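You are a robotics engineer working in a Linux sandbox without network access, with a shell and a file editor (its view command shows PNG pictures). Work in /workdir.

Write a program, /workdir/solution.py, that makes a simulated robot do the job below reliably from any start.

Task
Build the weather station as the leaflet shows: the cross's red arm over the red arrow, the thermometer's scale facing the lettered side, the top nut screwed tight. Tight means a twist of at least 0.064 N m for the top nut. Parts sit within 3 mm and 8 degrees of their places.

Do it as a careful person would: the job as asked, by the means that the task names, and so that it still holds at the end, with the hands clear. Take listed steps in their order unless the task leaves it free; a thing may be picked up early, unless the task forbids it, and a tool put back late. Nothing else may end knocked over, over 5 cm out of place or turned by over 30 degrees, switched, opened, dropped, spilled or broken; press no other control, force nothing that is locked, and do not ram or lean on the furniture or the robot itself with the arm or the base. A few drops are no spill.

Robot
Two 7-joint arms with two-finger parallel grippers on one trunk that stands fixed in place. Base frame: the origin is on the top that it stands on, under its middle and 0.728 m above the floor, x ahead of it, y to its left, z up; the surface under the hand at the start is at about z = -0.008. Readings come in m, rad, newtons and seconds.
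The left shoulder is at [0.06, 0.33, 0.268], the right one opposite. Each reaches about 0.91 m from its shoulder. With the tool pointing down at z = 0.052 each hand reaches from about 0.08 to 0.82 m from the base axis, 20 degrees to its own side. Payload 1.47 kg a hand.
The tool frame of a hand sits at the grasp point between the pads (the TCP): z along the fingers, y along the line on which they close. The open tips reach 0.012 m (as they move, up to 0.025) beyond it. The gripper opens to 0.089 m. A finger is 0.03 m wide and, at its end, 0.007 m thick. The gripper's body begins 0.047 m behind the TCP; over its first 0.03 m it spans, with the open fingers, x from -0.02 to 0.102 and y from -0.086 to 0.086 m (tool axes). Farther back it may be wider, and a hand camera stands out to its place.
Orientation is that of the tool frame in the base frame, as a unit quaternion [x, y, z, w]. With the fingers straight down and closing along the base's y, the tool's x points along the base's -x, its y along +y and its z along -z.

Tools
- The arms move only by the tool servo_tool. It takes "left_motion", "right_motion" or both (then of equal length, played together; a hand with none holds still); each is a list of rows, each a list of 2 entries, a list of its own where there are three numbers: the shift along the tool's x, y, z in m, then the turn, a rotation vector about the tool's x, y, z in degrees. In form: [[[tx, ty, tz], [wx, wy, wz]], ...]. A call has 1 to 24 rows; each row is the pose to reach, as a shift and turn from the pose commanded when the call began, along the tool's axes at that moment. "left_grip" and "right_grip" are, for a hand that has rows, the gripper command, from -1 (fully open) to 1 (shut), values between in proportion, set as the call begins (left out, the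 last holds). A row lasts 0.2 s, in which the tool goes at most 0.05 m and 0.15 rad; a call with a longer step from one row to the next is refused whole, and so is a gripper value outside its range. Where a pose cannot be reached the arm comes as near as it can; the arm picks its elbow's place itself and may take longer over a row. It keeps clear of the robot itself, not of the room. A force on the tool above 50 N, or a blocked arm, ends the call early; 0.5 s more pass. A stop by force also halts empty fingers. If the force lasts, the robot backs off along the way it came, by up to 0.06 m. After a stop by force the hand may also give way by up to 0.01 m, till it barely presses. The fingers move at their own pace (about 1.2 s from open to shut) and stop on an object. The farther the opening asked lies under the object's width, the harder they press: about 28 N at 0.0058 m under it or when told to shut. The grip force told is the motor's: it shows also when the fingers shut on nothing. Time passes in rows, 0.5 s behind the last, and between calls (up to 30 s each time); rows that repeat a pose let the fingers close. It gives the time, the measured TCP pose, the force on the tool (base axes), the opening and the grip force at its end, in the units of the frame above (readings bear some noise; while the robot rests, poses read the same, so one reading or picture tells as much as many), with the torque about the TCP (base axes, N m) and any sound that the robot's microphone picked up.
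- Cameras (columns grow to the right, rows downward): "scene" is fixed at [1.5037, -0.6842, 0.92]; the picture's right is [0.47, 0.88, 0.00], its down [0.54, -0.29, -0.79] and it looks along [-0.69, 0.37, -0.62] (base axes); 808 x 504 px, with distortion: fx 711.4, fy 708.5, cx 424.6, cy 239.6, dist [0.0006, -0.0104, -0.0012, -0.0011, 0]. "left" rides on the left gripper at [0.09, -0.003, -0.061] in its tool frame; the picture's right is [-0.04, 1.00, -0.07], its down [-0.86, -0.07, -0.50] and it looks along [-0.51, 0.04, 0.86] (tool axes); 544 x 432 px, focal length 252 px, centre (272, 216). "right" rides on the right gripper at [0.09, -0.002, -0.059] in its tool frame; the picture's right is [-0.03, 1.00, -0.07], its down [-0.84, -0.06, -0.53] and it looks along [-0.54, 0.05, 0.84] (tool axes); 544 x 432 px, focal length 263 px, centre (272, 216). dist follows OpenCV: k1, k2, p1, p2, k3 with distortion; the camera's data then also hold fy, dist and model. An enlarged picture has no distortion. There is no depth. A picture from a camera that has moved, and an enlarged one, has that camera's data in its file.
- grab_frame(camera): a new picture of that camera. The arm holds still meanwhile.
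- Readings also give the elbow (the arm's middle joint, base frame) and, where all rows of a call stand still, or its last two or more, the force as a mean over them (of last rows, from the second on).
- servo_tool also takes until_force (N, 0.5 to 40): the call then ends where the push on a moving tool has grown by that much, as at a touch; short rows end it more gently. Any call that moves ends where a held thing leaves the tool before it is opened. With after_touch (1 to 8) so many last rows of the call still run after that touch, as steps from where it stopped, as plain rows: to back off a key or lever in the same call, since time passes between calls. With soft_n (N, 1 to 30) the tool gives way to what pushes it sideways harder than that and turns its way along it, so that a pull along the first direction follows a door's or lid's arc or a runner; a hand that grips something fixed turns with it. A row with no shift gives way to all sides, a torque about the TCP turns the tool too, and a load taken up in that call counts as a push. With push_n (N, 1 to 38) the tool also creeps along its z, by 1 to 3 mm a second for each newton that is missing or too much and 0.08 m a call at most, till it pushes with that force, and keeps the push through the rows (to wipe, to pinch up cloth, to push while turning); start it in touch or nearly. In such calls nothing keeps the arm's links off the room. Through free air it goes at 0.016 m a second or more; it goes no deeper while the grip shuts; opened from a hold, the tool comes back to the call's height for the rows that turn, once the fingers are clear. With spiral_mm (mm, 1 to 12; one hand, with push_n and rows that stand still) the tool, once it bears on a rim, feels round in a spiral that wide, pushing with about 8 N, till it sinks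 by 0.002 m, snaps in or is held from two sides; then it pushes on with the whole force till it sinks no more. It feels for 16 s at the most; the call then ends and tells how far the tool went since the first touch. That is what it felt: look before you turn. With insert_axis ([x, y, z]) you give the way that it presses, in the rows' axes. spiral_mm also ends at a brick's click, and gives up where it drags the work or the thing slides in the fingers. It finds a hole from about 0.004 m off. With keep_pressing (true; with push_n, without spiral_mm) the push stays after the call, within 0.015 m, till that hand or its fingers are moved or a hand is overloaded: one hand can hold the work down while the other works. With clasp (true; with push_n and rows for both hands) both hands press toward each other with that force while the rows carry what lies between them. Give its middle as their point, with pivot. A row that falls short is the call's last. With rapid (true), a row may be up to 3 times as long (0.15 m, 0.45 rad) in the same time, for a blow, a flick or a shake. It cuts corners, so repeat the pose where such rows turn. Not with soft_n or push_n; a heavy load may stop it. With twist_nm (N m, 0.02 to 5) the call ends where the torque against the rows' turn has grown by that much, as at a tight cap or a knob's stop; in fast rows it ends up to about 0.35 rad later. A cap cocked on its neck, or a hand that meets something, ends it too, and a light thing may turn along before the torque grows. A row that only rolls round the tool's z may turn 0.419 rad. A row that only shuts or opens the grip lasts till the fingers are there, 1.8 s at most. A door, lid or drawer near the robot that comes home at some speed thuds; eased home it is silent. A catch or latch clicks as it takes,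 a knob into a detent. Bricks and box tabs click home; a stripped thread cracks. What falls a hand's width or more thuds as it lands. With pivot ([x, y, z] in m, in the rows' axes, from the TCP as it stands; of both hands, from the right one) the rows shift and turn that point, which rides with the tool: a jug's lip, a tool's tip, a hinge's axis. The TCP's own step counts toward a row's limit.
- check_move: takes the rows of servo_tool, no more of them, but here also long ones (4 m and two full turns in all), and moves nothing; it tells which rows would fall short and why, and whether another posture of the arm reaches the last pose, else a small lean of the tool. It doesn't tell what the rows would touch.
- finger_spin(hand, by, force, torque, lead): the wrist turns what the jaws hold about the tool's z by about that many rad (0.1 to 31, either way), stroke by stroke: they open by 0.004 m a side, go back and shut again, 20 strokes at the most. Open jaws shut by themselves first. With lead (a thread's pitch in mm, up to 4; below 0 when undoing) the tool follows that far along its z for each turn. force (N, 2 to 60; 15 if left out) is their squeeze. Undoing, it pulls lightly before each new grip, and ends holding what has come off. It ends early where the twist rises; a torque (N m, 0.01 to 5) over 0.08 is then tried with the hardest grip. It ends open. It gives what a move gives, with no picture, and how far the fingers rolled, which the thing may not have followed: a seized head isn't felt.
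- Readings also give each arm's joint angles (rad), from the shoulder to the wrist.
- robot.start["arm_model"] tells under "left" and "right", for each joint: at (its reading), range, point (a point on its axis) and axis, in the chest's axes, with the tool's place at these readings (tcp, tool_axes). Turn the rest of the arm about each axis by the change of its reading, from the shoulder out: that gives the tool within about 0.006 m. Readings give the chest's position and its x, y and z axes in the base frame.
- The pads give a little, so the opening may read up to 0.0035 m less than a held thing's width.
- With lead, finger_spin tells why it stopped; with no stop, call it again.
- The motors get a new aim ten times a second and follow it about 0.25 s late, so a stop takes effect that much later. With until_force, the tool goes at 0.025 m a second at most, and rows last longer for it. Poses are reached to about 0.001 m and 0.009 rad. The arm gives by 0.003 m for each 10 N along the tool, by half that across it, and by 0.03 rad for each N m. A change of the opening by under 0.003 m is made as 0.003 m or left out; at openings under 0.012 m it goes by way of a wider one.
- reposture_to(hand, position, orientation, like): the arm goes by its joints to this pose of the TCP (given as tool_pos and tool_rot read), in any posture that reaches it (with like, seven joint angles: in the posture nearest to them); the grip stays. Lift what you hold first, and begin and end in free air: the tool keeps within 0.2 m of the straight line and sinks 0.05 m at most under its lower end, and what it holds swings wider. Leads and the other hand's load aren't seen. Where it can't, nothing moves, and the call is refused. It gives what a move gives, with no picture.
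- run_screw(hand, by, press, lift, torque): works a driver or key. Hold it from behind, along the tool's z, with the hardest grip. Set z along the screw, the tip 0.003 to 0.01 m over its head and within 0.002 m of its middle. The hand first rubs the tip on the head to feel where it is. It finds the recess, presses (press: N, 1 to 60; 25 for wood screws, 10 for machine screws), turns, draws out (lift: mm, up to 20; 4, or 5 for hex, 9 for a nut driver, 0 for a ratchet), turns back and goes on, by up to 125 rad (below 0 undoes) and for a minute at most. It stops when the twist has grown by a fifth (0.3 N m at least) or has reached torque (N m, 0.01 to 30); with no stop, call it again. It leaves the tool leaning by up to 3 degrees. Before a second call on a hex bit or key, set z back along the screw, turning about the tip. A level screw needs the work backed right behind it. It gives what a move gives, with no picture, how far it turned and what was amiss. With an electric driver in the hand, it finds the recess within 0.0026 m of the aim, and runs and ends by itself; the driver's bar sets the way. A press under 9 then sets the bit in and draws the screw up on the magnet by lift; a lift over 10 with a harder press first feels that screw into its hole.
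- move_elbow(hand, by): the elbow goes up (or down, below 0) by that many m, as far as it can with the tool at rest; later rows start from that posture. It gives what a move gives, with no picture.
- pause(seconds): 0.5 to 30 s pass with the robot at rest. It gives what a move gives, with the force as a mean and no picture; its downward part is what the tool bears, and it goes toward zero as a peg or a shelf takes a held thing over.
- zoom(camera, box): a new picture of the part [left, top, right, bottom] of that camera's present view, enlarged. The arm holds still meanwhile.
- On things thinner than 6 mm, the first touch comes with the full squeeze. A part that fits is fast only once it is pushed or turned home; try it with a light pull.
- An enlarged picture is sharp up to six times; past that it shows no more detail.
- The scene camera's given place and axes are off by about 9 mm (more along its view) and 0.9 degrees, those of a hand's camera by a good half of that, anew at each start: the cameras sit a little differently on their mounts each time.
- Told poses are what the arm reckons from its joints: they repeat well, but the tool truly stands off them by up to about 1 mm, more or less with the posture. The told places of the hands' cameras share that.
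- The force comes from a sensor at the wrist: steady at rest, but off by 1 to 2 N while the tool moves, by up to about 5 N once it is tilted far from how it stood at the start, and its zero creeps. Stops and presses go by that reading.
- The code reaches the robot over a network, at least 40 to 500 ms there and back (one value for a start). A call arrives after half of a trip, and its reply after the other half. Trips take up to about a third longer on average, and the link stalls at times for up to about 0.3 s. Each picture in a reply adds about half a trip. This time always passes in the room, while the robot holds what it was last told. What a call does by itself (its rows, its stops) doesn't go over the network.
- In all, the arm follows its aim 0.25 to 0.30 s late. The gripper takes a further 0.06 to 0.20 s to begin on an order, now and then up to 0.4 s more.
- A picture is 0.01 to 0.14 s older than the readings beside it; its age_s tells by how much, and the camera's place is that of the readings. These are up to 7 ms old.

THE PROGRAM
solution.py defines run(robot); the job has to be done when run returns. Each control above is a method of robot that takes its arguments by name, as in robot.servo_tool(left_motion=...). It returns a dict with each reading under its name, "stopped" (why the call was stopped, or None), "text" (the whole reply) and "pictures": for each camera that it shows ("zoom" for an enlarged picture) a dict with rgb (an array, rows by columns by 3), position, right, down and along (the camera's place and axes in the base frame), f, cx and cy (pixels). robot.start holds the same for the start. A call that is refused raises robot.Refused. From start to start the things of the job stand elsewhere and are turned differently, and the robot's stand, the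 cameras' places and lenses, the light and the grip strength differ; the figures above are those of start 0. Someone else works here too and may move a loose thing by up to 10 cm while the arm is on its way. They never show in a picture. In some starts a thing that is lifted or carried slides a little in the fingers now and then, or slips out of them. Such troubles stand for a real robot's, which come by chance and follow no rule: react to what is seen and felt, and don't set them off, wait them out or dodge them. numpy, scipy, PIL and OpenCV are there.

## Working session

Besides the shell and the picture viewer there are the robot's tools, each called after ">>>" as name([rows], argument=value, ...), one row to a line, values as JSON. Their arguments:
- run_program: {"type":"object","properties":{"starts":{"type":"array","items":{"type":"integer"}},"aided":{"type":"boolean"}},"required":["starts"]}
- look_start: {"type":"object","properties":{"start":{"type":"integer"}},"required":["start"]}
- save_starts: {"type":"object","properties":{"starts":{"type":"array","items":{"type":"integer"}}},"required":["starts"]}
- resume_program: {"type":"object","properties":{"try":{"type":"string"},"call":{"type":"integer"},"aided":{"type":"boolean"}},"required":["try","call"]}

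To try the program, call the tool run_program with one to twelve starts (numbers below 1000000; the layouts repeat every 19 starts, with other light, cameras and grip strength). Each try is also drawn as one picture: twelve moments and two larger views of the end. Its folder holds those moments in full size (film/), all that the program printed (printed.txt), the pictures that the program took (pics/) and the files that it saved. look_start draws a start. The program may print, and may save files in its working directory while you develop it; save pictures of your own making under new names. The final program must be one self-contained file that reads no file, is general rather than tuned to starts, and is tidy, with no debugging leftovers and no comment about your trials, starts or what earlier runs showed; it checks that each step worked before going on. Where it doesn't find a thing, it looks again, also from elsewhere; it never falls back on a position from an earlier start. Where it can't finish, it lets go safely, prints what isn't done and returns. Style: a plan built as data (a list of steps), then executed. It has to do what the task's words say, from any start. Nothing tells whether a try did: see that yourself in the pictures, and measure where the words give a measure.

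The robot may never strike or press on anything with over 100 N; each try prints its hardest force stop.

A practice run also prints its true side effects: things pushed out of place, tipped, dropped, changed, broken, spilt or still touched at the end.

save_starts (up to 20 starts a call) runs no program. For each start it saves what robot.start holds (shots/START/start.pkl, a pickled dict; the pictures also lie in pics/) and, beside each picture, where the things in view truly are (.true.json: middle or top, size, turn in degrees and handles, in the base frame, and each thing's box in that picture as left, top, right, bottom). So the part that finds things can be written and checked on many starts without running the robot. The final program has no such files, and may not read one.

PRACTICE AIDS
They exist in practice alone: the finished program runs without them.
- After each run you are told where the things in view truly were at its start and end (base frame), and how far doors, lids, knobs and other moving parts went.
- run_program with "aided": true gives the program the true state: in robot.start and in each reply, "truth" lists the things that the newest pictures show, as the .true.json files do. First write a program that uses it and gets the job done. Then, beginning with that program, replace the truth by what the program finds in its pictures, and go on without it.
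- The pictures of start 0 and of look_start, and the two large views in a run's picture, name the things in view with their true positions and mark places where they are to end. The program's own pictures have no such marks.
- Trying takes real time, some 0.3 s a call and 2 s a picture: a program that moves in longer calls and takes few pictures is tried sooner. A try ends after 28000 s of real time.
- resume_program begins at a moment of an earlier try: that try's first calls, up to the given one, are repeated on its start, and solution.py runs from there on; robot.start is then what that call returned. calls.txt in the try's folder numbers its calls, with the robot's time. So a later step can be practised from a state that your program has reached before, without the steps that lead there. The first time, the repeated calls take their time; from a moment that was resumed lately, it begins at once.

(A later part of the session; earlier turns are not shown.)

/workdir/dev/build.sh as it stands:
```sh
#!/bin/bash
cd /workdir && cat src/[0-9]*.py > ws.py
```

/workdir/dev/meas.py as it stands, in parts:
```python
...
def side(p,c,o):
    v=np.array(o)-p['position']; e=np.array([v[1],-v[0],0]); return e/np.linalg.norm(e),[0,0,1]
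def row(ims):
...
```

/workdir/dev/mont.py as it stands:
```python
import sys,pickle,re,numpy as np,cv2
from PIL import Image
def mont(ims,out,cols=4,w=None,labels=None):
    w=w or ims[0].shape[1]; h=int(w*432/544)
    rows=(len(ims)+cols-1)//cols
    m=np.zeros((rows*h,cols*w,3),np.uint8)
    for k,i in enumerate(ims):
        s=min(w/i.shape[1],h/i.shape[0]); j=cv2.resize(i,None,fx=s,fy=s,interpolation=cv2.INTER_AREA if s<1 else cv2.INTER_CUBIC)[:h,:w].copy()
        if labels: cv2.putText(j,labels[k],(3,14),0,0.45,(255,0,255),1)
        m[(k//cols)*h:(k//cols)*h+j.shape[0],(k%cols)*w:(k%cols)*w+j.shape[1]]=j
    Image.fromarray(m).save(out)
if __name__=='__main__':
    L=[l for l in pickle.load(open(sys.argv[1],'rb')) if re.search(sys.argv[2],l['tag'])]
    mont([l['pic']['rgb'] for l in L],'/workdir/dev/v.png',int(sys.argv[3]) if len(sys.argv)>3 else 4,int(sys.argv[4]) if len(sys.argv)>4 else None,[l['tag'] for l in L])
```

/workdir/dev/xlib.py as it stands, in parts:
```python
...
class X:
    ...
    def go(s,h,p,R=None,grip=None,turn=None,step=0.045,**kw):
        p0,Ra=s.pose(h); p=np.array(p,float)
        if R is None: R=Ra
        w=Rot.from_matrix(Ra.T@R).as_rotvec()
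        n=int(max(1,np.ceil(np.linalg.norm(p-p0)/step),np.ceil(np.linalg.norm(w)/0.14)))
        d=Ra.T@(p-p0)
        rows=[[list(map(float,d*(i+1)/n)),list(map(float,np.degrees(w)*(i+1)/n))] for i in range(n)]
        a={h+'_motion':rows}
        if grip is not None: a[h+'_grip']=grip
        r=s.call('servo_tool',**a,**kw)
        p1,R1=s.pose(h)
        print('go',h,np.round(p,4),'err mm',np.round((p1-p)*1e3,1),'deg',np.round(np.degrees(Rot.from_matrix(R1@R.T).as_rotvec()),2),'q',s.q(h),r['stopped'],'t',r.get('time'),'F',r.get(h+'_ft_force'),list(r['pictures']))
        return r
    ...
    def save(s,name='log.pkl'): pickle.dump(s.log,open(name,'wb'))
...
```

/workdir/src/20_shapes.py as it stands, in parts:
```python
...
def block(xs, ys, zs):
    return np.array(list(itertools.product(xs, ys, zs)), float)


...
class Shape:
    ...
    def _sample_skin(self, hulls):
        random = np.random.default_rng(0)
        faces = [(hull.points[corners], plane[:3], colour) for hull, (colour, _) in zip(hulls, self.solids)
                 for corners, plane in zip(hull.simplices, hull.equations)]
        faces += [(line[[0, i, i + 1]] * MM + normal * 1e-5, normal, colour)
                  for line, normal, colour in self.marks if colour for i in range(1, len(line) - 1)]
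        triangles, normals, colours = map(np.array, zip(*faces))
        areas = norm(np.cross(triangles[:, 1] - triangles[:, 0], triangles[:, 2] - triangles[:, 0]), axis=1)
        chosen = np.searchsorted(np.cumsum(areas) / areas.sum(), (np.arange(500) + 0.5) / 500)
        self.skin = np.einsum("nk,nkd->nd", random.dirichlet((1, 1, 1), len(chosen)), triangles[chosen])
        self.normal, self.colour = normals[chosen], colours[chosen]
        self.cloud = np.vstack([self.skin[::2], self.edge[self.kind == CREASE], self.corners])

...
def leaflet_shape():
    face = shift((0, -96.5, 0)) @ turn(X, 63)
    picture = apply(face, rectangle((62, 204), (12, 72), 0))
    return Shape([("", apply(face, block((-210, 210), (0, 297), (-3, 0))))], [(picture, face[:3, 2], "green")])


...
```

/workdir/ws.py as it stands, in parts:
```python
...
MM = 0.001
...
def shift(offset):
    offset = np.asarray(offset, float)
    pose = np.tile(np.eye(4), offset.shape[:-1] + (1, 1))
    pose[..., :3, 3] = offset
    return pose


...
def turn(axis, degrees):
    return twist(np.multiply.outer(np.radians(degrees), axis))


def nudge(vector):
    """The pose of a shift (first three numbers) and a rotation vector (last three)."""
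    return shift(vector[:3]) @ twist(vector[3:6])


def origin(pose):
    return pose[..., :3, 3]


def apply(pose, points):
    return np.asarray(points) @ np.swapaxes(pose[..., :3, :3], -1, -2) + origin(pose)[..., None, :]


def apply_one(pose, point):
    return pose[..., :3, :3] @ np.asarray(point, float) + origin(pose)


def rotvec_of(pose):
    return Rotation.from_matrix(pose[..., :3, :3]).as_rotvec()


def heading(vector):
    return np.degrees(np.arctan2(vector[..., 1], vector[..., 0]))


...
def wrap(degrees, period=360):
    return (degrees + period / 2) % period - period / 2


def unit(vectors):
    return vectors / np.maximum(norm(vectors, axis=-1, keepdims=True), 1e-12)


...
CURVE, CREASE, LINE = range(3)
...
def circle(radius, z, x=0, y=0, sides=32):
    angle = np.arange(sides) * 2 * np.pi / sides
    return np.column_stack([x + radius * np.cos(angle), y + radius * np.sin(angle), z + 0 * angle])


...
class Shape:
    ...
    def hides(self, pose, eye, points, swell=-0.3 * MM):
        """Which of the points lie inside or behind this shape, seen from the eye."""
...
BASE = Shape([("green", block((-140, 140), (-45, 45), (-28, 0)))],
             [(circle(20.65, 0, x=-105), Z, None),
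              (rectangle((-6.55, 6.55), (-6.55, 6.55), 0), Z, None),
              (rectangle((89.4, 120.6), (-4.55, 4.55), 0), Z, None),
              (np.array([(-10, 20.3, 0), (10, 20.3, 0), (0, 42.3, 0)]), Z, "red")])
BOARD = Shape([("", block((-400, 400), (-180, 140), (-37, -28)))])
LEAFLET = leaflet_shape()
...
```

```bash
cd /workdir && cat > src/30_vision.py <<'E'
# ---------------------------------------------------------------------------
# Seeing: colours propose a place, a shape's outline locks on, its edges are fitted.
# A "body" is a (shape, pose) pair.
# ---------------------------------------------------------------------------

# Hue range in degrees and least saturation, with the work board taken as neutral grey.
HUES = {"red": (-18, 14, 0.45), "orange": (4, 26, 0.5), "amber": (22, 42, 0.52), "yellow": (38, 62, 0.5),
        "green": (75, 160, 0.2), "blue": (195, 245, 0.3)}
DIRECTIONS = 8


def ramp(values, low, high):
    return np.clip((values - low) / (high - low), 0, 1)


@dataclass
class Camera:
    name: str
    picture: dict
    correction: np.ndarray = field(default_factory=lambda: np.eye(4))
    grey: np.ndarray = None


@dataclass
class View:
    """A picture without distortion. `told` is the camera's pose as the robot gives it."""
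    rgb: np.ndarray
    camera: Camera
    told: np.ndarray
    focal: np.ndarray
    centre: np.ndarray
    grippers: list = field(default_factory=list)

    @classmethod
    def of(cls, picture, camera, grippers=()):
        told = shift(picture["position"])
        left, _, right = np.linalg.svd(np.column_stack([picture[axis] for axis in ("right", "down", "along")]))
        told[:3, :3] = left @ right
        return cls(picture["rgb"], camera, told, np.full(2, float(picture["f"])),
                   np.array([picture["cx"], picture["cy"]]) - 0.5, list(grippers))

    @property
    def eye(self):
        return self.told @ self.camera.correction

    @property
    def size(self):
        return np.array(self.rgb.shape[1::-1])

    def project(self, points):
        seen = (points - origin(self.eye)) @ self.eye[:3, :3]
        return self.centre + self.focal * seen[..., :2] / np.maximum(seen[..., 2:], 1e-3)

    def lands(self, pixel, height):
        """Where the ray through a pixel meets the level plane at this height."""
        ray = self.eye[:3, :3] @ np.append((pixel - self.centre) / self.focal, 1)
        return origin(self.eye) + ray * (height - origin(self.eye)[2]) / ray[2]

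    def grain(self, point):
        """The metres that one pixel covers at a point."""
        return max((point - origin(self.eye)) @ self.eye[:3, 2], 0.02) / self.focal[0]

    def holds(self, pixels, border=1):
        return ((pixels >= border) & (pixels <= self.size - 1 - border)).all(-1)

    def shows(self, points, bodies, border=1):
        seen = self.holds(self.project(points), border)
        for shape, pose in bodies:
            seen[seen] = ~shape.hides(pose, origin(self.eye), points[seen])
        for shape, pose in self.grippers:
            seen[seen] = ~shape.hides(pose, origin(self.eye), points[seen], 0.7 * MM)
        return seen

    def patch(self, points, border, grain):
        """The part round some points, no finer than the grain, with a border in metres."""
        pixels, own = self.project(points), self.grain(points.mean(0))
        low = np.clip(np.floor(pixels.min(0) - border / own), 0, self.size - 16).astype(int)
        high = np.clip(np.ceil(pixels.max(0) + border / own), low + 16, self.size).astype(int)
        size = np.maximum(np.round((high - low) * min(own / grain, 1)), 4).astype(int)
        rgb = cv2.resize(self.rgb[low[1]:high[1], low[0]:high[0]].astype(np.float32), tuple(size),
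                         interpolation=cv2.INTER_AREA)
        scale = size / (high - low)
        return replace(self, rgb=rgb, focal=self.focal * scale, centre=(self.centre - low + 0.5) * scale - 0.5)

    @cached_property
    def tone(self):
        return np.log(self.rgb.astype(np.float32) + 25)

    @cached_property
    def hsv(self):
        grey = self.camera.grey if self.camera.grey is not None else np.full(3, 100)
        return cv2.cvtColor((self.rgb / grey).astype(np.float32), cv2.COLOR_RGB2HSV)

    def likeness(self, colour):
        """For each pixel, from 0 to 1, how well it has the named colour."""
        if colour == "striped":
            tone = cv2.GaussianBlur(self.tone[..., 0], (0, 0), 0.7)
            return ramp(cv2.morphologyEx(tone, cv2.MORPH_BLACKHAT, np.ones((5, 5))), 0.04, 0.12)
        hue, saturation, value = np.moveaxis(self.hsv, -1, 0)
        if colour == "black":
            return ramp(value, 0.72, 0.5) * ramp(saturation * value, 0.25, 0.15)
        if colour == "white":
            return ramp(value, 0.8, 1.2) * ramp(saturation, 0.35, 0.2)
        low, high, vivid = HUES[colour]
        off = abs(wrap(hue - (low + high) / 2)) - (high - low) / 2
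        return ramp(off, 4, -3) * ramp(saturation, vivid - 0.1, vivid + 0.08) * ramp(value, 0.15, 0.3)

    @cached_property
    def contours(self):
        """For each direction a map of the edges across it, then for each a map of the dark lines."""
        tone = cv2.GaussianBlur(self.tone, (0, 0), 0.6)
        du, dv = (cv2.Sobel(tone, -1, i, 1 - i, scale=1 / 8) for i in (1, 0))
        duu, duv, dvv = (cv2.Sobel(tone[..., 0], -1, i, 2 - i, scale=1 / 4) for i in (2, 1, 0))
        angles = np.arange(DIRECTIONS) * np.pi / DIRECTIONS
        turns = np.column_stack([np.cos(angles), np.sin(angles)]).astype(np.float32)
        edges = np.array([norm(c * du + s * dv, axis=-1) for c, s in turns])
        lines = np.array([c * c * duu + 2 * c * s * duv + s * s * dvv for c, s in turns])
        maps = [ramp(layers - 1.5 * abs(np.roll(layers, DIRECTIONS // 2, 0)), 0.005, full)
                for layers, full in ((edges, 0.06), (lines, 0.04))]
        return np.array([cv2.GaussianBlur(0.7 * cv2.dilate(layer, np.ones((3, 3))) + 0.3 * layer, (0, 0), 0.6)
                         for layer in np.concatenate(maps)])


def outline(shape, pose, view, bodies):
    """The shape's visible edge points: their indices, their pixels and the edges' normals there."""
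    sight = unit(apply_one(inv(pose), origin(view.eye)) - shape.edge)
    left, right = (shape.left * sight).sum(1), (shape.right * sight).sum(1)
    facing = np.where(shape.kind == CURVE, left * right < 0, np.maximum(left, right) > 0.1)
    index = np.flatnonzero(facing & (abs((shape.along * sight).sum(1)) < 0.96))
    index = index[view.shows(apply(pose, shape.edge[index]), [(shape, pose), *bodies])]
    pixels = view.project(apply(pose, shape.edge[index]))
    along = unit(view.project(apply(pose, shape.edge[index] + shape.along[index] * 1e-4)) - pixels)
    return index, pixels, along[:, ::-1] * (1, -1)


def visible_skin(shape, pose, view, bodies):
    """The indices of the shape's visible surface points, and how squarely each is seen."""
    facing = (shape.normal * unit(apply_one(inv(pose), origin(view.eye)) - shape.skin)).sum(1)
    index = np.flatnonzero(facing > 0.15)
    index = index[view.shows(apply(pose, shape.skin[index]), [(shape, pose), *bodies])]
    return index, facing[index]


def lock_on(shape, guesses, view, bodies, span, grain):
    """Slides each guessed pose over the picture by up to the span. Gives (score, pose), best first."""
    patch = view.patch(apply(np.array(guesses), shape.corners).reshape(-1, 3), span + 6 * grain, grain)
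    steps = round(span / patch.grain(apply_one(guesses[0], shape.middle)))
    colours = sorted(set(shape.colour) - {""})
    layers = np.concatenate([patch.contours] + [patch.likeness(colour)[None] for colour in colours])
    windows = np.lib.stride_tricks.sliding_window_view(
        np.pad(layers, ((0, 0), (steps, steps), (steps, steps))), (2 * steps + 1,) * 2, (1, 2))

    def mean(layer, pixels, weights):
        u, v = np.round(pixels).astype(int).T
        return np.tensordot(weights / (weights.sum() + 3), windows[layer, v, u], 1)

    found = []
    for pose in guesses:
        index, pixels, normals = outline(shape, pose, patch, bodies)
        direction = np.round(np.arctan2(normals[:, 1], normals[:, 0]) * DIRECTIONS / np.pi).astype(int)
        score = mean(direction % DIRECTIONS + DIRECTIONS * (shape.kind[index] == LINE), pixels, np.ones(len(index)))
        if colours:
            index, facing = visible_skin(shape, pose, patch, bodies)
            pixels = patch.project(apply(pose, shape.skin[index]))
            shares = [mean(2 * DIRECTIONS + i, pixels[shape.colour[index] == colour], facing[shape.colour[index] == colour])
                      for i, colour in enumerate(colours) if (shape.colour[index] == colour).any()]
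            score = np.sqrt(score * np.mean(shares or [0], axis=0))
        v, u = np.unravel_index(score.argmax(), score.shape)
        middle = apply_one(pose, shape.middle)
        moved = patch.lands(patch.project(middle) + (u - steps, v - steps), middle[2])
        found.append((float(score.max()), shift(moved - middle) @ pose))
    return sorted(found, key=lambda item: -item[0])


def agreement(shape, pose, view, bodies):
    """From 0 to 1, how well the picture shows the shape at just this pose."""
    return lock_on(shape, [pose], view, bodies, 0, max(0.4 * MM, shape.radius / 150))[0][0]


def match_edges(shape, pose, view, bodies, reach):
    """Looks across each visible edge, up to the reach, for its counterpart in the picture."""
    patch = view.patch(apply(pose, shape.corners), 3 * reach, reach / 5)
    grain = patch.grain(apply_one(pose, shape.middle))
    index, pixels, normals = outline(shape, pose, patch, bodies)
    if len(index) < 6:
        return None
    steps = max(round(2 * reach / grain), 3)
    offsets = np.arange(-steps - 5, steps + 6) / 2
    across = pixels[:, None] + normals[:, None] * offsets[:, None]
    profile = 0
    for side in (-1, 0, 1):
        spots = (across + side * normals[:, None, ::-1] * (1, -1)).astype(np.float32)
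        profile = profile + cv2.remap(patch.tone, spots, None, cv2.INTER_LINEAR, borderMode=cv2.BORDER_REPLICATE) / 3
    edge = norm(gaussian_filter1d(profile, 1.6, axis=1, order=1), axis=2)
    line = 2 * gaussian_filter1d(profile[..., 0], 2.2, axis=1, order=2)
    response = np.where((shape.kind[index] == LINE)[:, None], line, edge)
    before, here, after = response[:, 4:-6], response[:, 5:-5], response[:, 6:-4]
    peaks = np.where((here > before) & (here >= after) & (here > 0), here, 0)
    best = (np.sqrt(peaks) * np.exp(-0.8 * (offsets[5:-5] / offsets[-6]) ** 2)).argmax(1)
    before, here, after, peak = (a[np.arange(len(index)), best] for a in (before, here, after, peaks))
    offset = offsets[5 + best] + np.clip(0.25 * (before - after) / np.minimum(before - 2 * here + after, -1e-9), -1, 1)
    weight = ramp(peak, 0.003, 0.02) * patch.holds(pixels, steps / 2 + 2)
    return patch, shape.edge[index], pixels + normals * offset[:, None], normals * grain, weight


def fit(shape, views, place, count, bodies, reaches, trust=15):
    """Finds the numbers x, each of unit spread, for which place(x, view) lays the shape on its edges."""
    x = np.zeros(count)
    for reach in reaches:
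        matches = [(view, match) for view in views
                   if (match := match_edges(shape, place(x, view), view, bodies, reach))]
        if not matches:
            break

        def misses(trial):
            return np.concatenate([((patch.project(apply(place(trial, view), points)) - pixels) * normals).sum(1)
                                   for view, (patch, points, pixels, normals, _) in matches])

        noise = np.concatenate([np.maximum(0.12 * MM, 0.5 * norm(match[3], axis=1)) for _, match in matches])
        weights = np.concatenate([match[4] * min(1, trust / len(match[4])) for _, match in matches]) / noise ** 2
        miss = misses(x)
        slopes = np.column_stack([(misses(x + 1e-3 * step) - miss) / 1e-3 for step in np.eye(count)])
        step = np.zeros(count)
        for scale in (0.6, 0.4, 0.25, 0.15, 0.15):
            robust = weights / (1 + ((miss + slopes @ step) / np.maximum(scale * reach, noise)) ** 2)
            step = -np.linalg.solve(slopes.T * robust @ slopes + np.eye(count), slopes.T * robust @ miss + x)
        x = x + step
    return x


def refine(shape, guess, views, bodies, spread, reaches, axes=None):
    """Fits a pose near the guess. The spread allows three shifts (m) and three turns (degrees)
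    along and about the given axes, else those of the base frame through the shape's middle."""
    axes = shift(apply_one(guess, shape.middle)) if axes is None else axes
    spread = np.append(spread[:3], np.radians(spread[3:]))
    within = inv(axes) @ guess

    def place(x, _=None):
        return axes @ nudge(x * spread) @ within

    return place(fit(shape, views, place, 6, bodies, reaches))


def blobs(view, colour, radius, height, centre, extent):
    """Points at this height, within the extent of the centre, that show a spot of the colour; best first."""
    pitch = max(2 * MM, radius / 6)
    line = np.arange(-extent, extent, pitch)
    grid = np.dstack([*np.meshgrid(line + centre[0], line + centre[1]), np.full((len(line),) * 2, height)])
    grain = view.grain(np.append(centre[:2], height))
    patch = view.patch(grid[::4, ::4].reshape(-1, 3), 0.02, 0.6 * MM if colour == "striped" else max(grain, MM))
    likeness = cv2.blur(patch.likeness(colour), (3, 3))
    plan = cv2.remap(likeness, patch.project(grid).astype(np.float32), None, cv2.INTER_LINEAR)
    spots = cv2.GaussianBlur(plan, (0, 0), 0.6 * radius / pitch) - 0.6 * cv2.GaussianBlur(plan, (0, 0), 2 * radius / pitch)
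    peaks = (spots == maximum_filter(spots, round(2 * radius / pitch))) & (spots > 0.03)
    return grid[peaks][np.argsort(-spots[peaks])]


E
dev/build.sh
cat > dev/vt.py <<'E'
import sys,pickle,time; sys.path.insert(0,'/workdir'); sys.path.insert(0,'/workdir/dev')
from ws import *
from PIL import Image
from mont import mont
def pano(rec):
    cam=Camera('scene',rec['start']['pictures']['scene']); w=View.of(cam.picture,cam)
    out=replace(w,rgb=np.zeros((*w.size[::-1]*3,3),np.uint8),focal=w.focal*3,centre=(w.centre+.5)*3-.5)
    for b,p in rec['tiles']:
        t=View.of(p,cam); s=out.focal[0]/t.focal[0]; o=out.centre-s*t.centre
        cv2.warpAffine(t.rgb,np.array([[s,0,o[0]],[0,s,o[1]]]),tuple(out.size),out.rgb,cv2.INTER_LINEAR,cv2.BORDER_TRANSPARENT)
    return out
def truth(rec,name):
    return [t for t in rec['start']['truth'] if name in t['name']]
def draw(shape,pose,view,bodies=(),size=300,border=.01):
    p=view.patch(apply(pose,shape.corners),border,1e-5); s=size/max(p.size)
    im=cv2.resize(p.rgb.astype(np.uint8),None,fx=s,fy=s,interpolation=cv2.INTER_CUBIC)
    for u in outline(shape,pose,p,bodies)[1]:
        u=(u+.5)*s-.5; cv2.circle(im,(int(u[0]*16),int(u[1]*16)),10,(255,0,255),-1,cv2.LINE_AA,4)
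    return im
E
cat > dev/t1.py <<'E'
from vt import *
ims=[];out={}
for s in range(10):
    rec=pickle.load(open(f'/workdir/runs/010_start{s}/survey.pkl','rb')); v=pano(rec); t0=time.time()
    B=blobs(v,'green',.05,.028,np.array([.45,0]),.7)
    res=[]
    for b in B[:6]:
        res.append(lock_on(BASE,[shift(b)@turn(Z,a) for a in range(0,360,6)],v,[],.09,.004)[0])
    res.sort(key=lambda r:-r[0])
    P=refine(BASE,res[0][1],[v],[],[.02,.02,.02,1,1,5],[.012,.006,.003,.002])
    t=truth(rec,'base')[0]; T=shift(np.array(t['centre'])+[0,0,.014])@turn(Z,t['yaw'])
    print(s,len(B),[round(r[0],2) for r in res],np.round((origin(P)-origin(T))*1e3,1),round(heading(P[:3,0])-t['yaw'],1),round(agreement(BASE,P,v,[]),2),round(time.time()-t0,1))
    P=refine(BASE+BOARD,P,[v],[],[.01,.01,.01,1,1,1],[.008,.004,.002,.002])
    v.camera.correction=inv(v.told)@T@inv(P)@v.eye
    print('   ',np.round(origin(v.camera.correction)*1e3,1),np.round(np.degrees(rotvec_of(v.camera.correction)),2))
    out[s]=v.camera.correction
    l=truth(rec,'leaflet')[0]; L=shift([*l['centre'][:2],origin(T)[2]-.037])@turn(Z,l['yaw'])
    if s<4: ims+=[draw(BASE+BOARD,T,v,size=700),draw(LEAFLET,L,v,size=700,border=.03)]
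pickle.dump(out,open('/workdir/dev/scenecorr.pkl','wb'))
mont(ims[:6],'/workdir/dev/v.png',2,800)
E
cd dev && python3 t1.py
```

```text
0 27 [0.71, 0.68, 0.42, 0.42, 0.42, 0.36] [ -5.1 -14.6  -7.1] 0.9 0.72 0.8
    [-5.9 -1.   5.9] [ 0.24  0.86 -0.18]
1 21 [0.72, 0.7, 0.38, 0.34, 0.3, 0.3] [-10.2  12.5  -1. ] -0.3 0.74 0.7
    [ -1.   -0.8 -11.8] [-0.61 -0.05 -0.29]
2 13 [0.66, 0.65, 0.37, 0.34, 0.32, 0.31] [-4.3 -7.7  7.5] -0.6 0.69 0.7
    [17.5  4.6 12.5] [ 0.19 -0.61 -0.27]
3 31 [0.65, 0.61, 0.46, 0.45, 0.42, 0.36] [ 4.8 -9.5 -3.6] -0.1 0.69 0.8
    [ 0.1 -1.6 -1.8] [-0.04  0.54 -0.92]
4 9 [0.69, 0.62, 0.53, 0.33, 0.32, 0.25] [ -1.6   4.1 -20.1] -0.9 0.72 0.7
    [ 13.1  -6.3 -15.4] [ 0.37 -0.87 -0.45]
5 9 [0.74, 0.61, 0.33, 0.28, 0.27, 0.25] [ -8.9  14.5 -12.6] 1.1 0.75 0.8
    [ -3.    0.6 -21. ] [-0.11  0.37  1.26]
6 10 [0.69, 0.62, 0.36, 0.33, 0.28, 0.28] [  1.6  -0.4 -30.7] -0.6 0.72 0.8
    [  3.6  -4.6 -14.8] [ 0.98 -0.26 -0.25]
7 14 [0.56, 0.52, 0.46, 0.46, 0.44, 0.4] [ 5.  -7.1 -4.5] 0.4 0.59 0.7
    [-10.    8.9   2.2] [ 0.47  1.02 -0.4 ]
8 16 [0.64, 0.61, 0.46, 0.45, 0.45, 0.42] [  5.4 -12.4 -12.9] 0.7 0.63 0.7
    [-2.2 10.4 -6.7] [ 0.69  0.72 -0.15]
9 9 [0.75, 0.7, 0.36, 0.32, 0.3, 0.2] [ 17.6   1.8 -15.2] 0.1 0.78 0.7
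    [-13.4   0.7  -8. ] [ 0.66 -0.1   0.33]
```

View /workdir/dev/v.png

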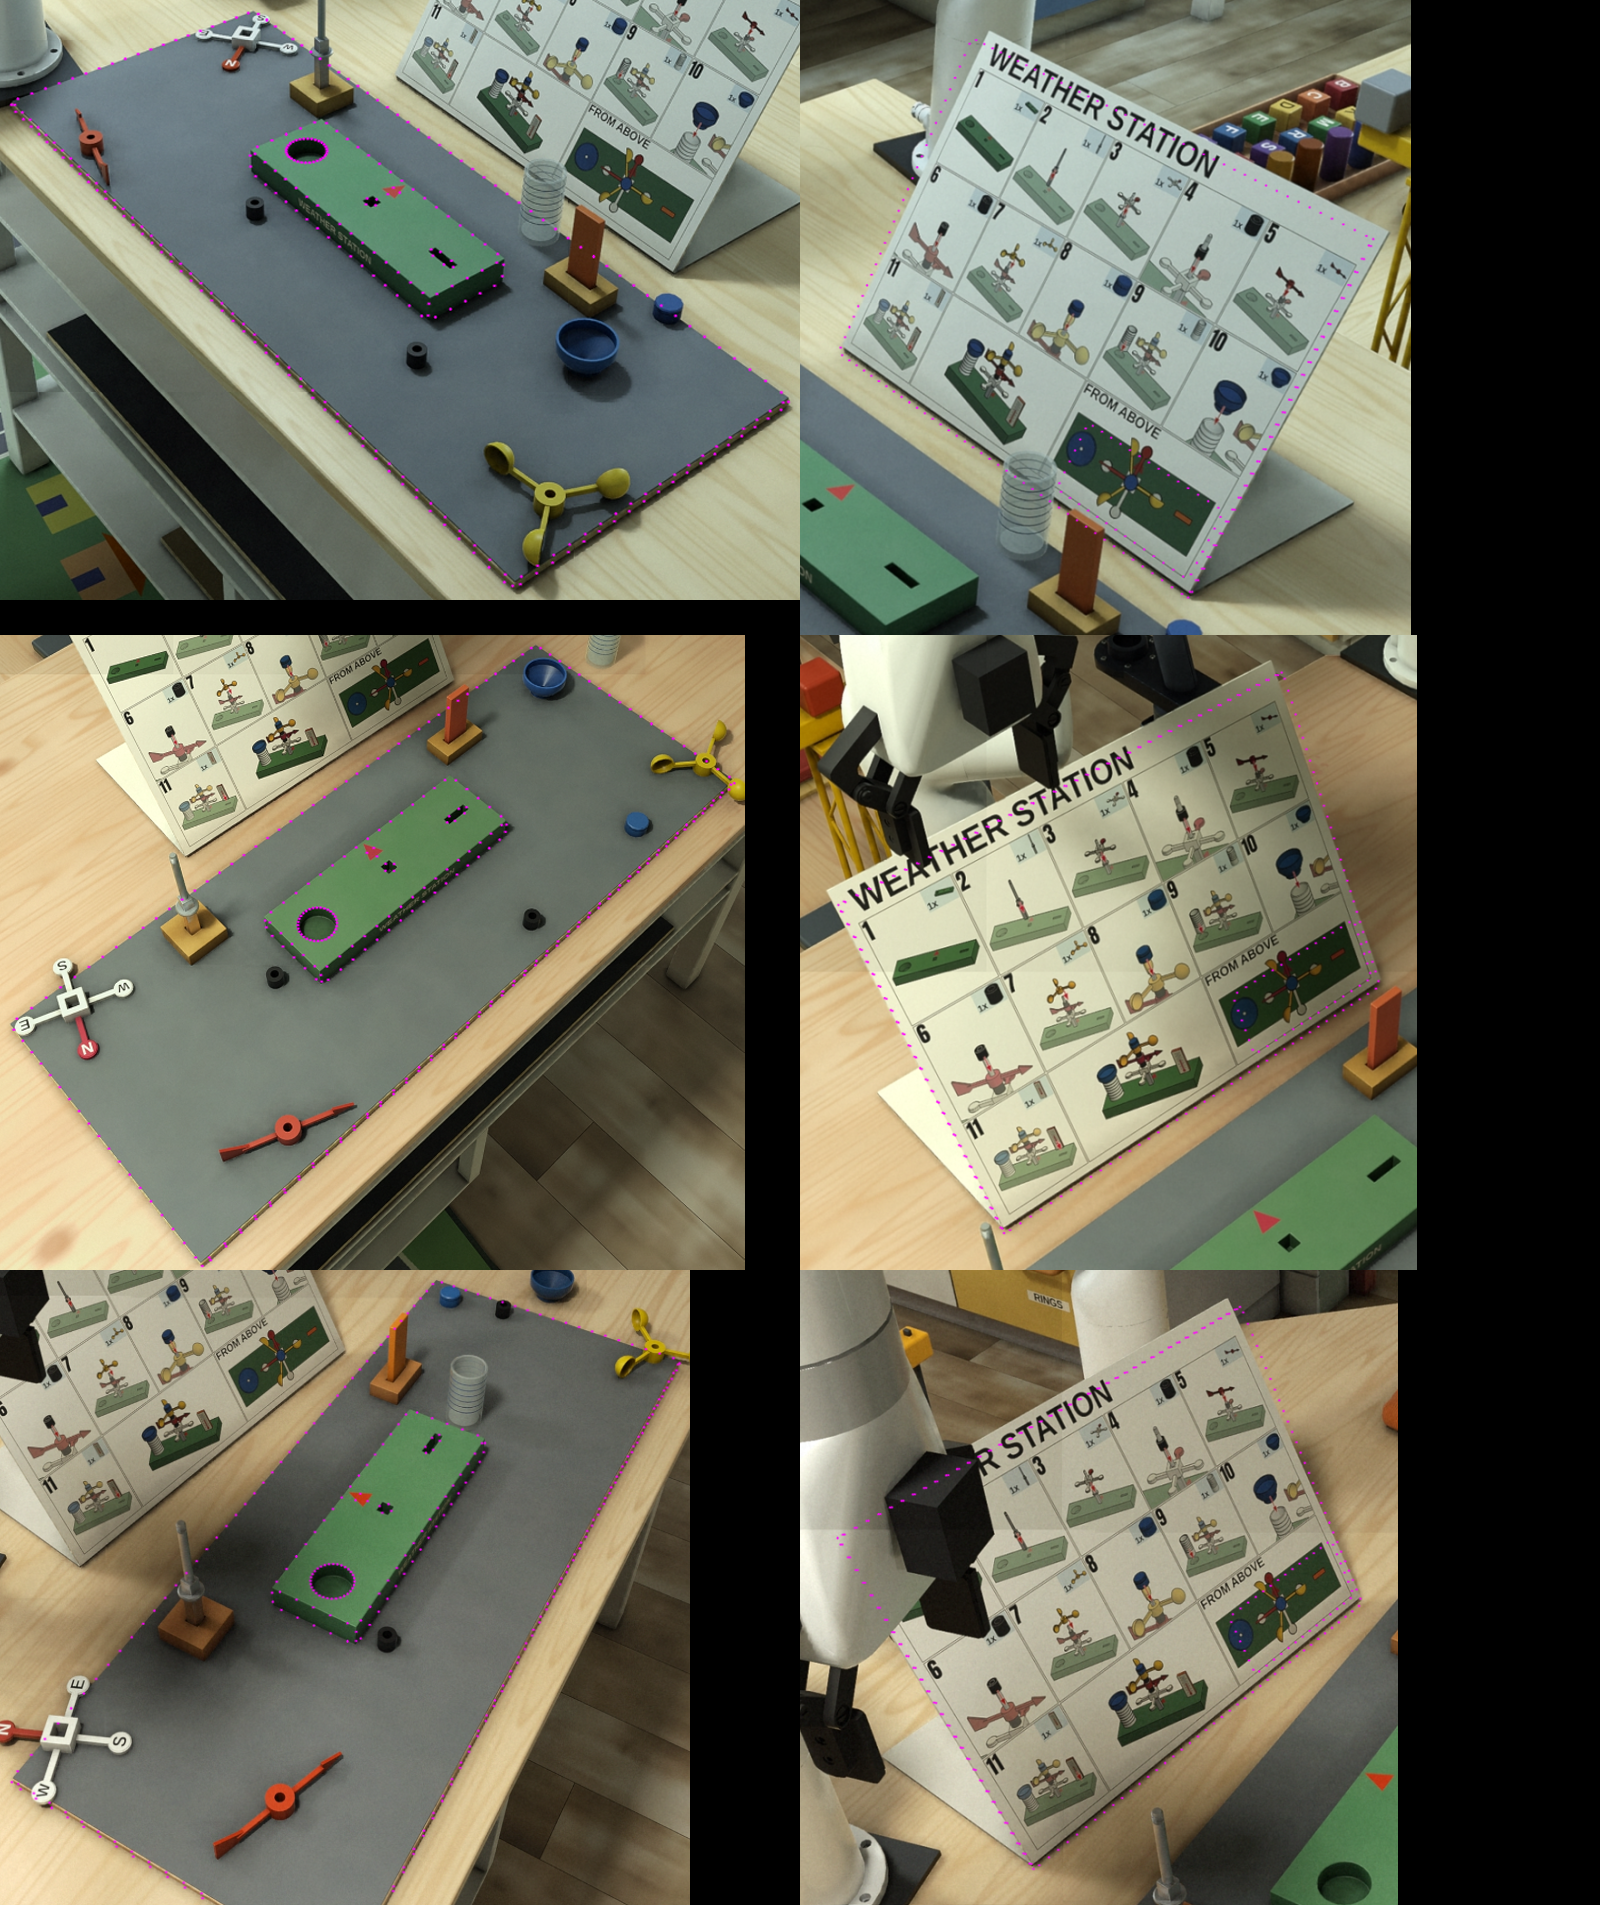

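```bash
cd /workdir && python3 - <<'E'
import re
p='src/20_shapes.py'; s=open(p).read()
s=s.replace('''        chosen = np.searchsorted(np.cumsum(areas) / areas.sum(), (np.arange(500) + 0.5) / 500)
''','''        for colour in set(colours):
            areas[colours == colour] *= max(1, 0.06 * areas.sum() / areas[colours == colour].sum())
        chosen = np.searchsorted(np.cumsum(areas) / areas.sum(), (np.arange(500) + 0.5) / 500)
''').replace("for colour in set(colours):","for colour in np.unique(colours):")
s=s.replace('''face = shift((0, -96.5, 0)) @ turn(X, 63)''','face = shift((0, -96.5, 2)) @ turn(X, 65)').replace("(0, 297), (-3, 0)","(0, 290), (-3, 0)")
open(p,'w').write(s)
E
dev/build.sh; cat > dev/t2.py <<'E'
from vt import *
C=pickle.load(open('/workdir/dev/scenecorr.pkl','rb')); ims=[]
for s in range(10):
    rec=pickle.load(open(f'/workdir/runs/010_start{s}/survey.pkl','rb')); v=pano(rec); v.camera.correction=C[s]
    t=truth(rec,'base')[0]; T=shift(np.array(t['centre'])+[0,0,.014])@turn(Z,t['yaw'])
    l=truth(rec,'leaflet')[0]; L=shift([*l['centre'][:2],origin(T)[2]-.037])@turn(Z,l['yaw'])
    panel=Shape(LEAFLET.solids)
    def place(x,_=None): return L@shift([x[0]*.01,x[1]*.01-.0965,x[2]*.003])@turn(Z,x[3]*2)@turn(X,x[4]*3)@shift([0,.0965,0])
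    x=fit(panel,[v],place,5,[],[.015,.008,.004,.002]); print(s,np.round(x*[10,10,3,2,3],1))
    if s in(0,1,3,8):
        F=place(x)@shift([0,-.0965,.002])@turn(X,65)
        g=np.dstack([*np.meshgrid(np.arange(-.23,.23,.0006),np.arange(.31,-.02,-.0006)),np.zeros((550,767))])
        im=cv2.remap(v.rgb,v.project(apply(F,g)).astype(np.float32),None,cv2.INTER_LINEAR)
        for k in range(-200,201,50): cv2.line(im,(int((k+230)/.6),0),(int((k+230)/.6),549),(255,0,255),1)
        for k in range(0,301,50): cv2.line(im,(0,int((310-k)/.6)),(766,int((310-k)/.6)),(255,0,255),1)
        ims.append(im)
Image.fromarray(np.vstack([np.hstack(ims[:2]),np.hstack(ims[2:])])).save('/workdir/dev/v.png')
E
cd dev && python3 t2.py
```

```text
0 [ 6.   6.5 -6.  -0.6  6. ]Traceback (most recent call last):
  File "/workdir/dev/t2.py", line 12, in <module>
    g=np.dstack([*np.meshgrid(np.arange(-.23,.23,.0006),np.arange(.31,-.02,-.0006)),np.zeros((550,767))])
    return _nx.concatenate(arrs, 2)
           ~~~~~~~~~~~~~~~^^^^^^^^^
ValueError: all the input array dimensions except for the concatenation axis must match exactly, but along dimension 0, the array at index 0 has size 551 and the array at index 2 has size 550
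```

View /workdir/dev/v.png

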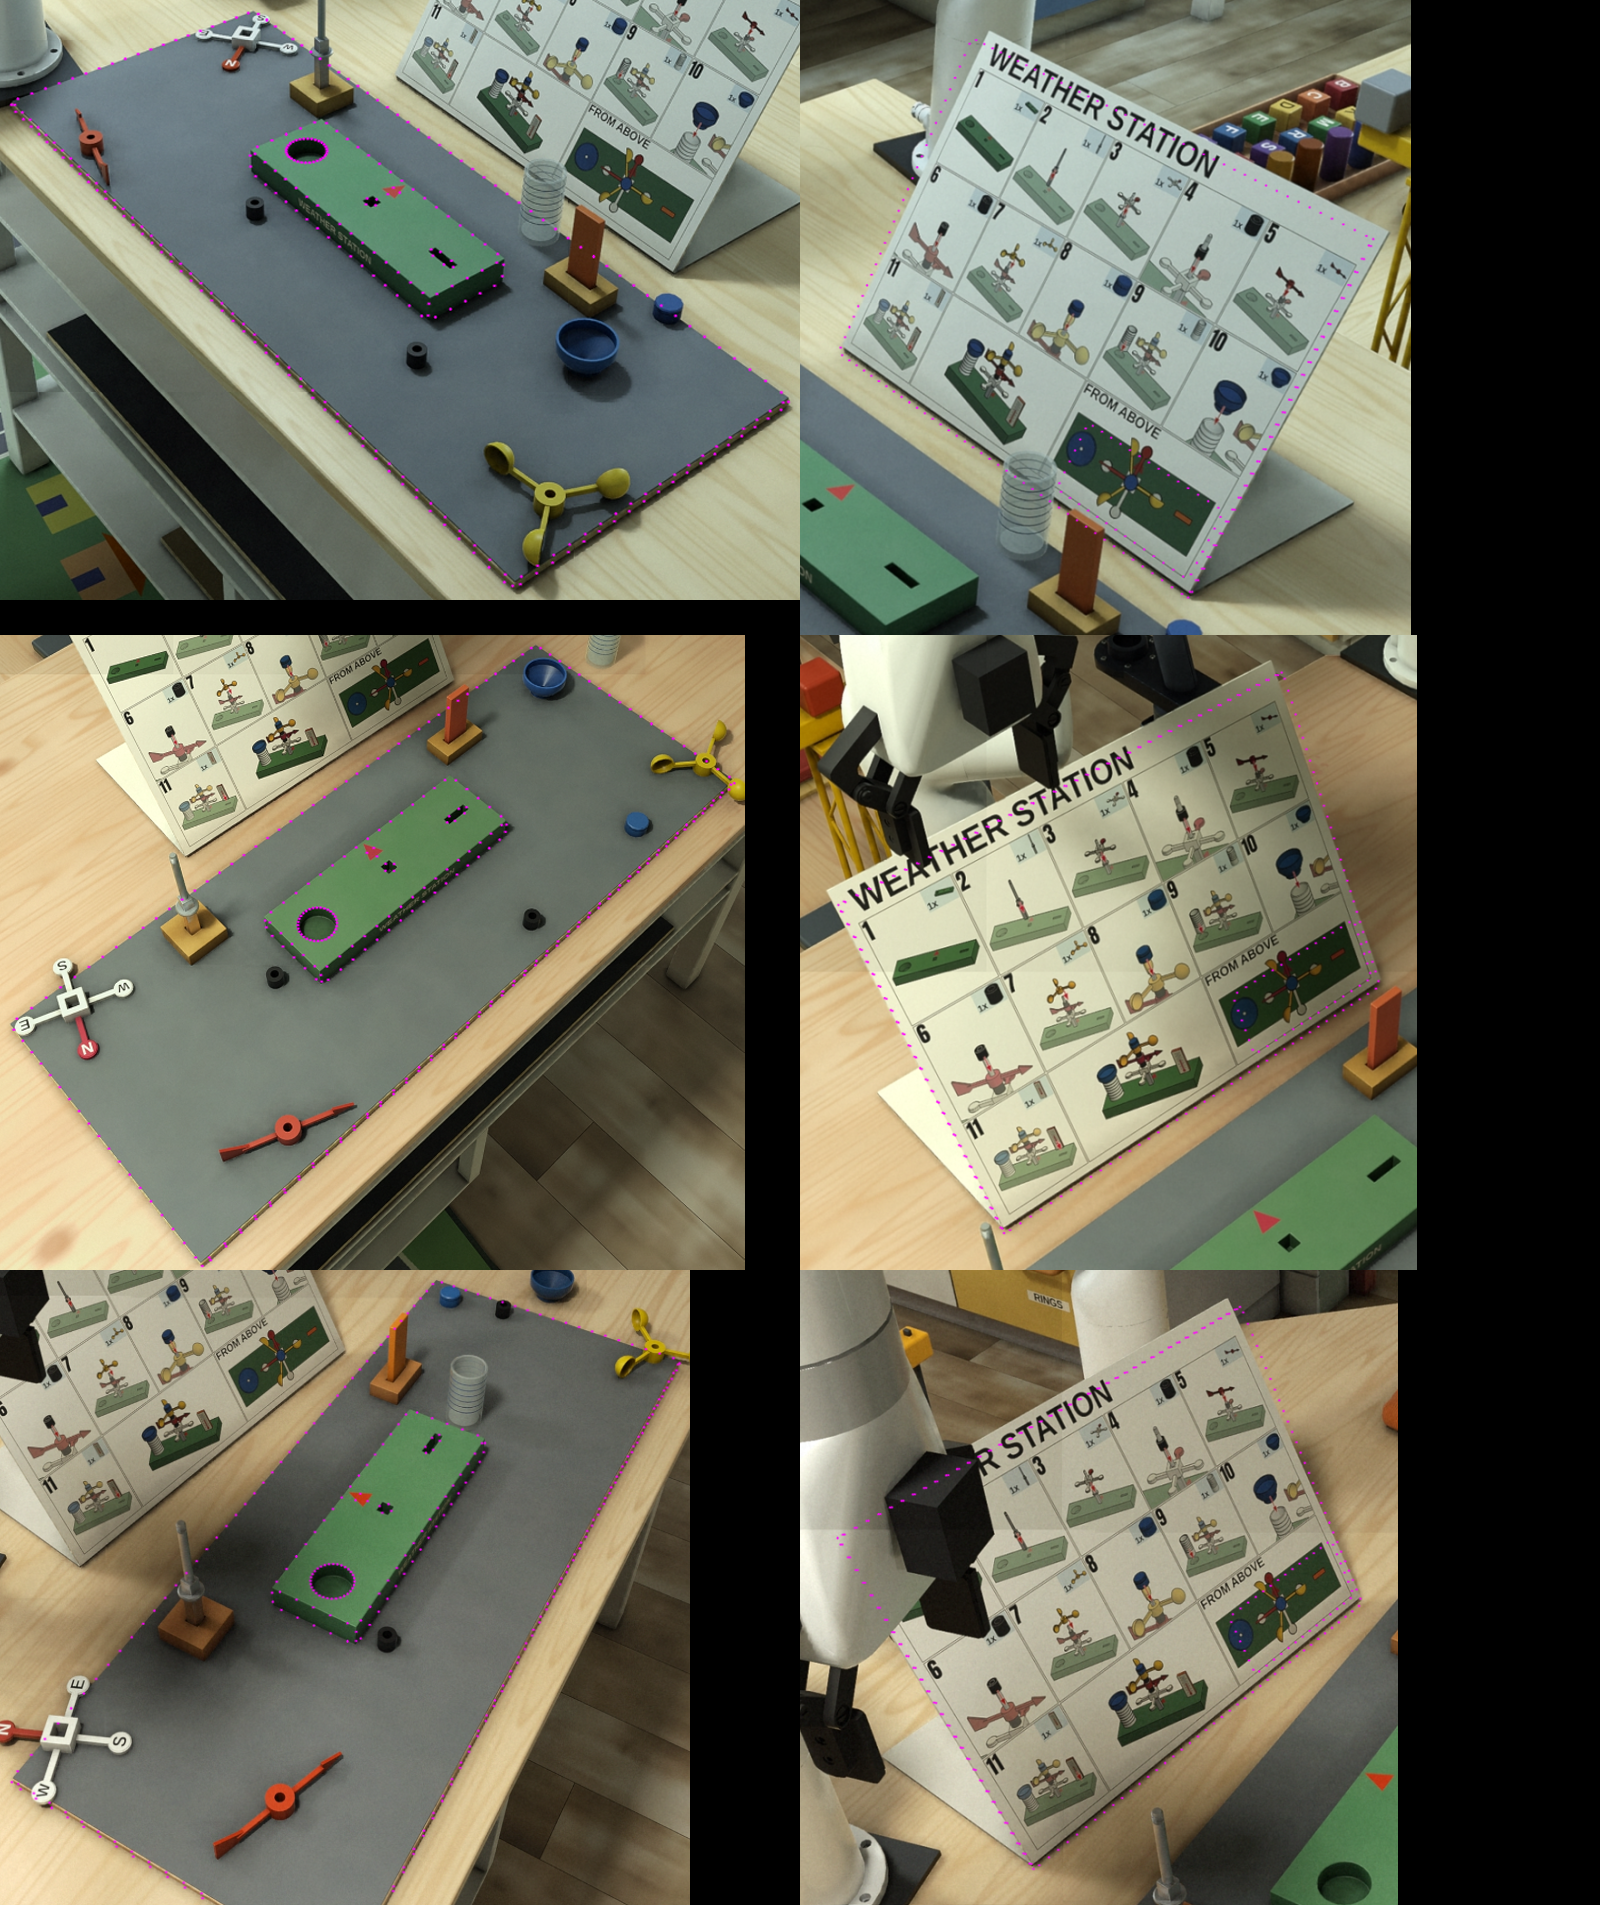

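```bash
cd /workdir && cat > dev/t2.py <<'E'
from vt import *
C=pickle.load(open('/workdir/dev/scenecorr.pkl','rb')); ims=[]; D=[]
for s in range(10):
    rec=pickle.load(open(f'/workdir/runs/010_start{s}/survey.pkl','rb')); v=pano(rec); v.camera.correction=C[s]
    t=truth(rec,'base')[0]; T=shift(np.array(t['centre'])+[0,0,.014])@turn(Z,t['yaw'])
    l=truth(rec,'leaflet')[0]; L=shift([*l['centre'][:2],origin(T)[2]-.037])@turn(Z,l['yaw']); D.append((v,L))
best=[]
for a in (56,58,60,62,64):
  for y in(-96.5,-92):
    H=262/np.sin(np.radians(a)); face=shift((0,y,3))@turn(X,a)
    sh=Shape([("",apply(face,block((-210,210),(0,H),(-3,0))))])
    best.append((round(np.mean([agreement(sh,L,v,[]) for v,L in D]),3),a,y,H))
best.sort(reverse=True); print(best[:5]); _,a,y,H=best[0]
for s in(0,3):
        v,L=D[s]; F=L@shift([0,y/1e3,.003])@turn(X,a)
        a_,b_=np.meshgrid(np.arange(-.23,.23,.0008),np.arange(.32,-.02,-.0008)); g=np.dstack([a_,b_,0*a_])
        im=cv2.remap(v.rgb,v.project(apply(F,g)).astype(np.float32),None,cv2.INTER_LINEAR)
        for k in range(-200,201,50): cv2.line(im,(int((k+230)/.8),0),(int((k+230)/.8),549),(255,0,255),1)
        for k in range(0,301,50): cv2.line(im,(0,int((320-k)/.8)),(766,int((320-k)/.8)),(255,0,255),1)
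        ims.append(im)
Image.fromarray(np.hstack(ims)).save('/workdir/dev/v.png')
E
cd dev && python3 t2.py
```

```text
[(np.float64(0.868), 60, -96.5, np.float64(302.5315410553639)), (np.float64(0.825), 60, -92, np.float64(302.5315410553639)), (np.float64(0.754), 62, -92, np.float64(296.73335328052826)), (np.float64(0.663), 62, -96.5, np.float64(296.73335328052826)), (np.float64(0.642), 58, -96.5, np.float64(308.94474168086924))]
```

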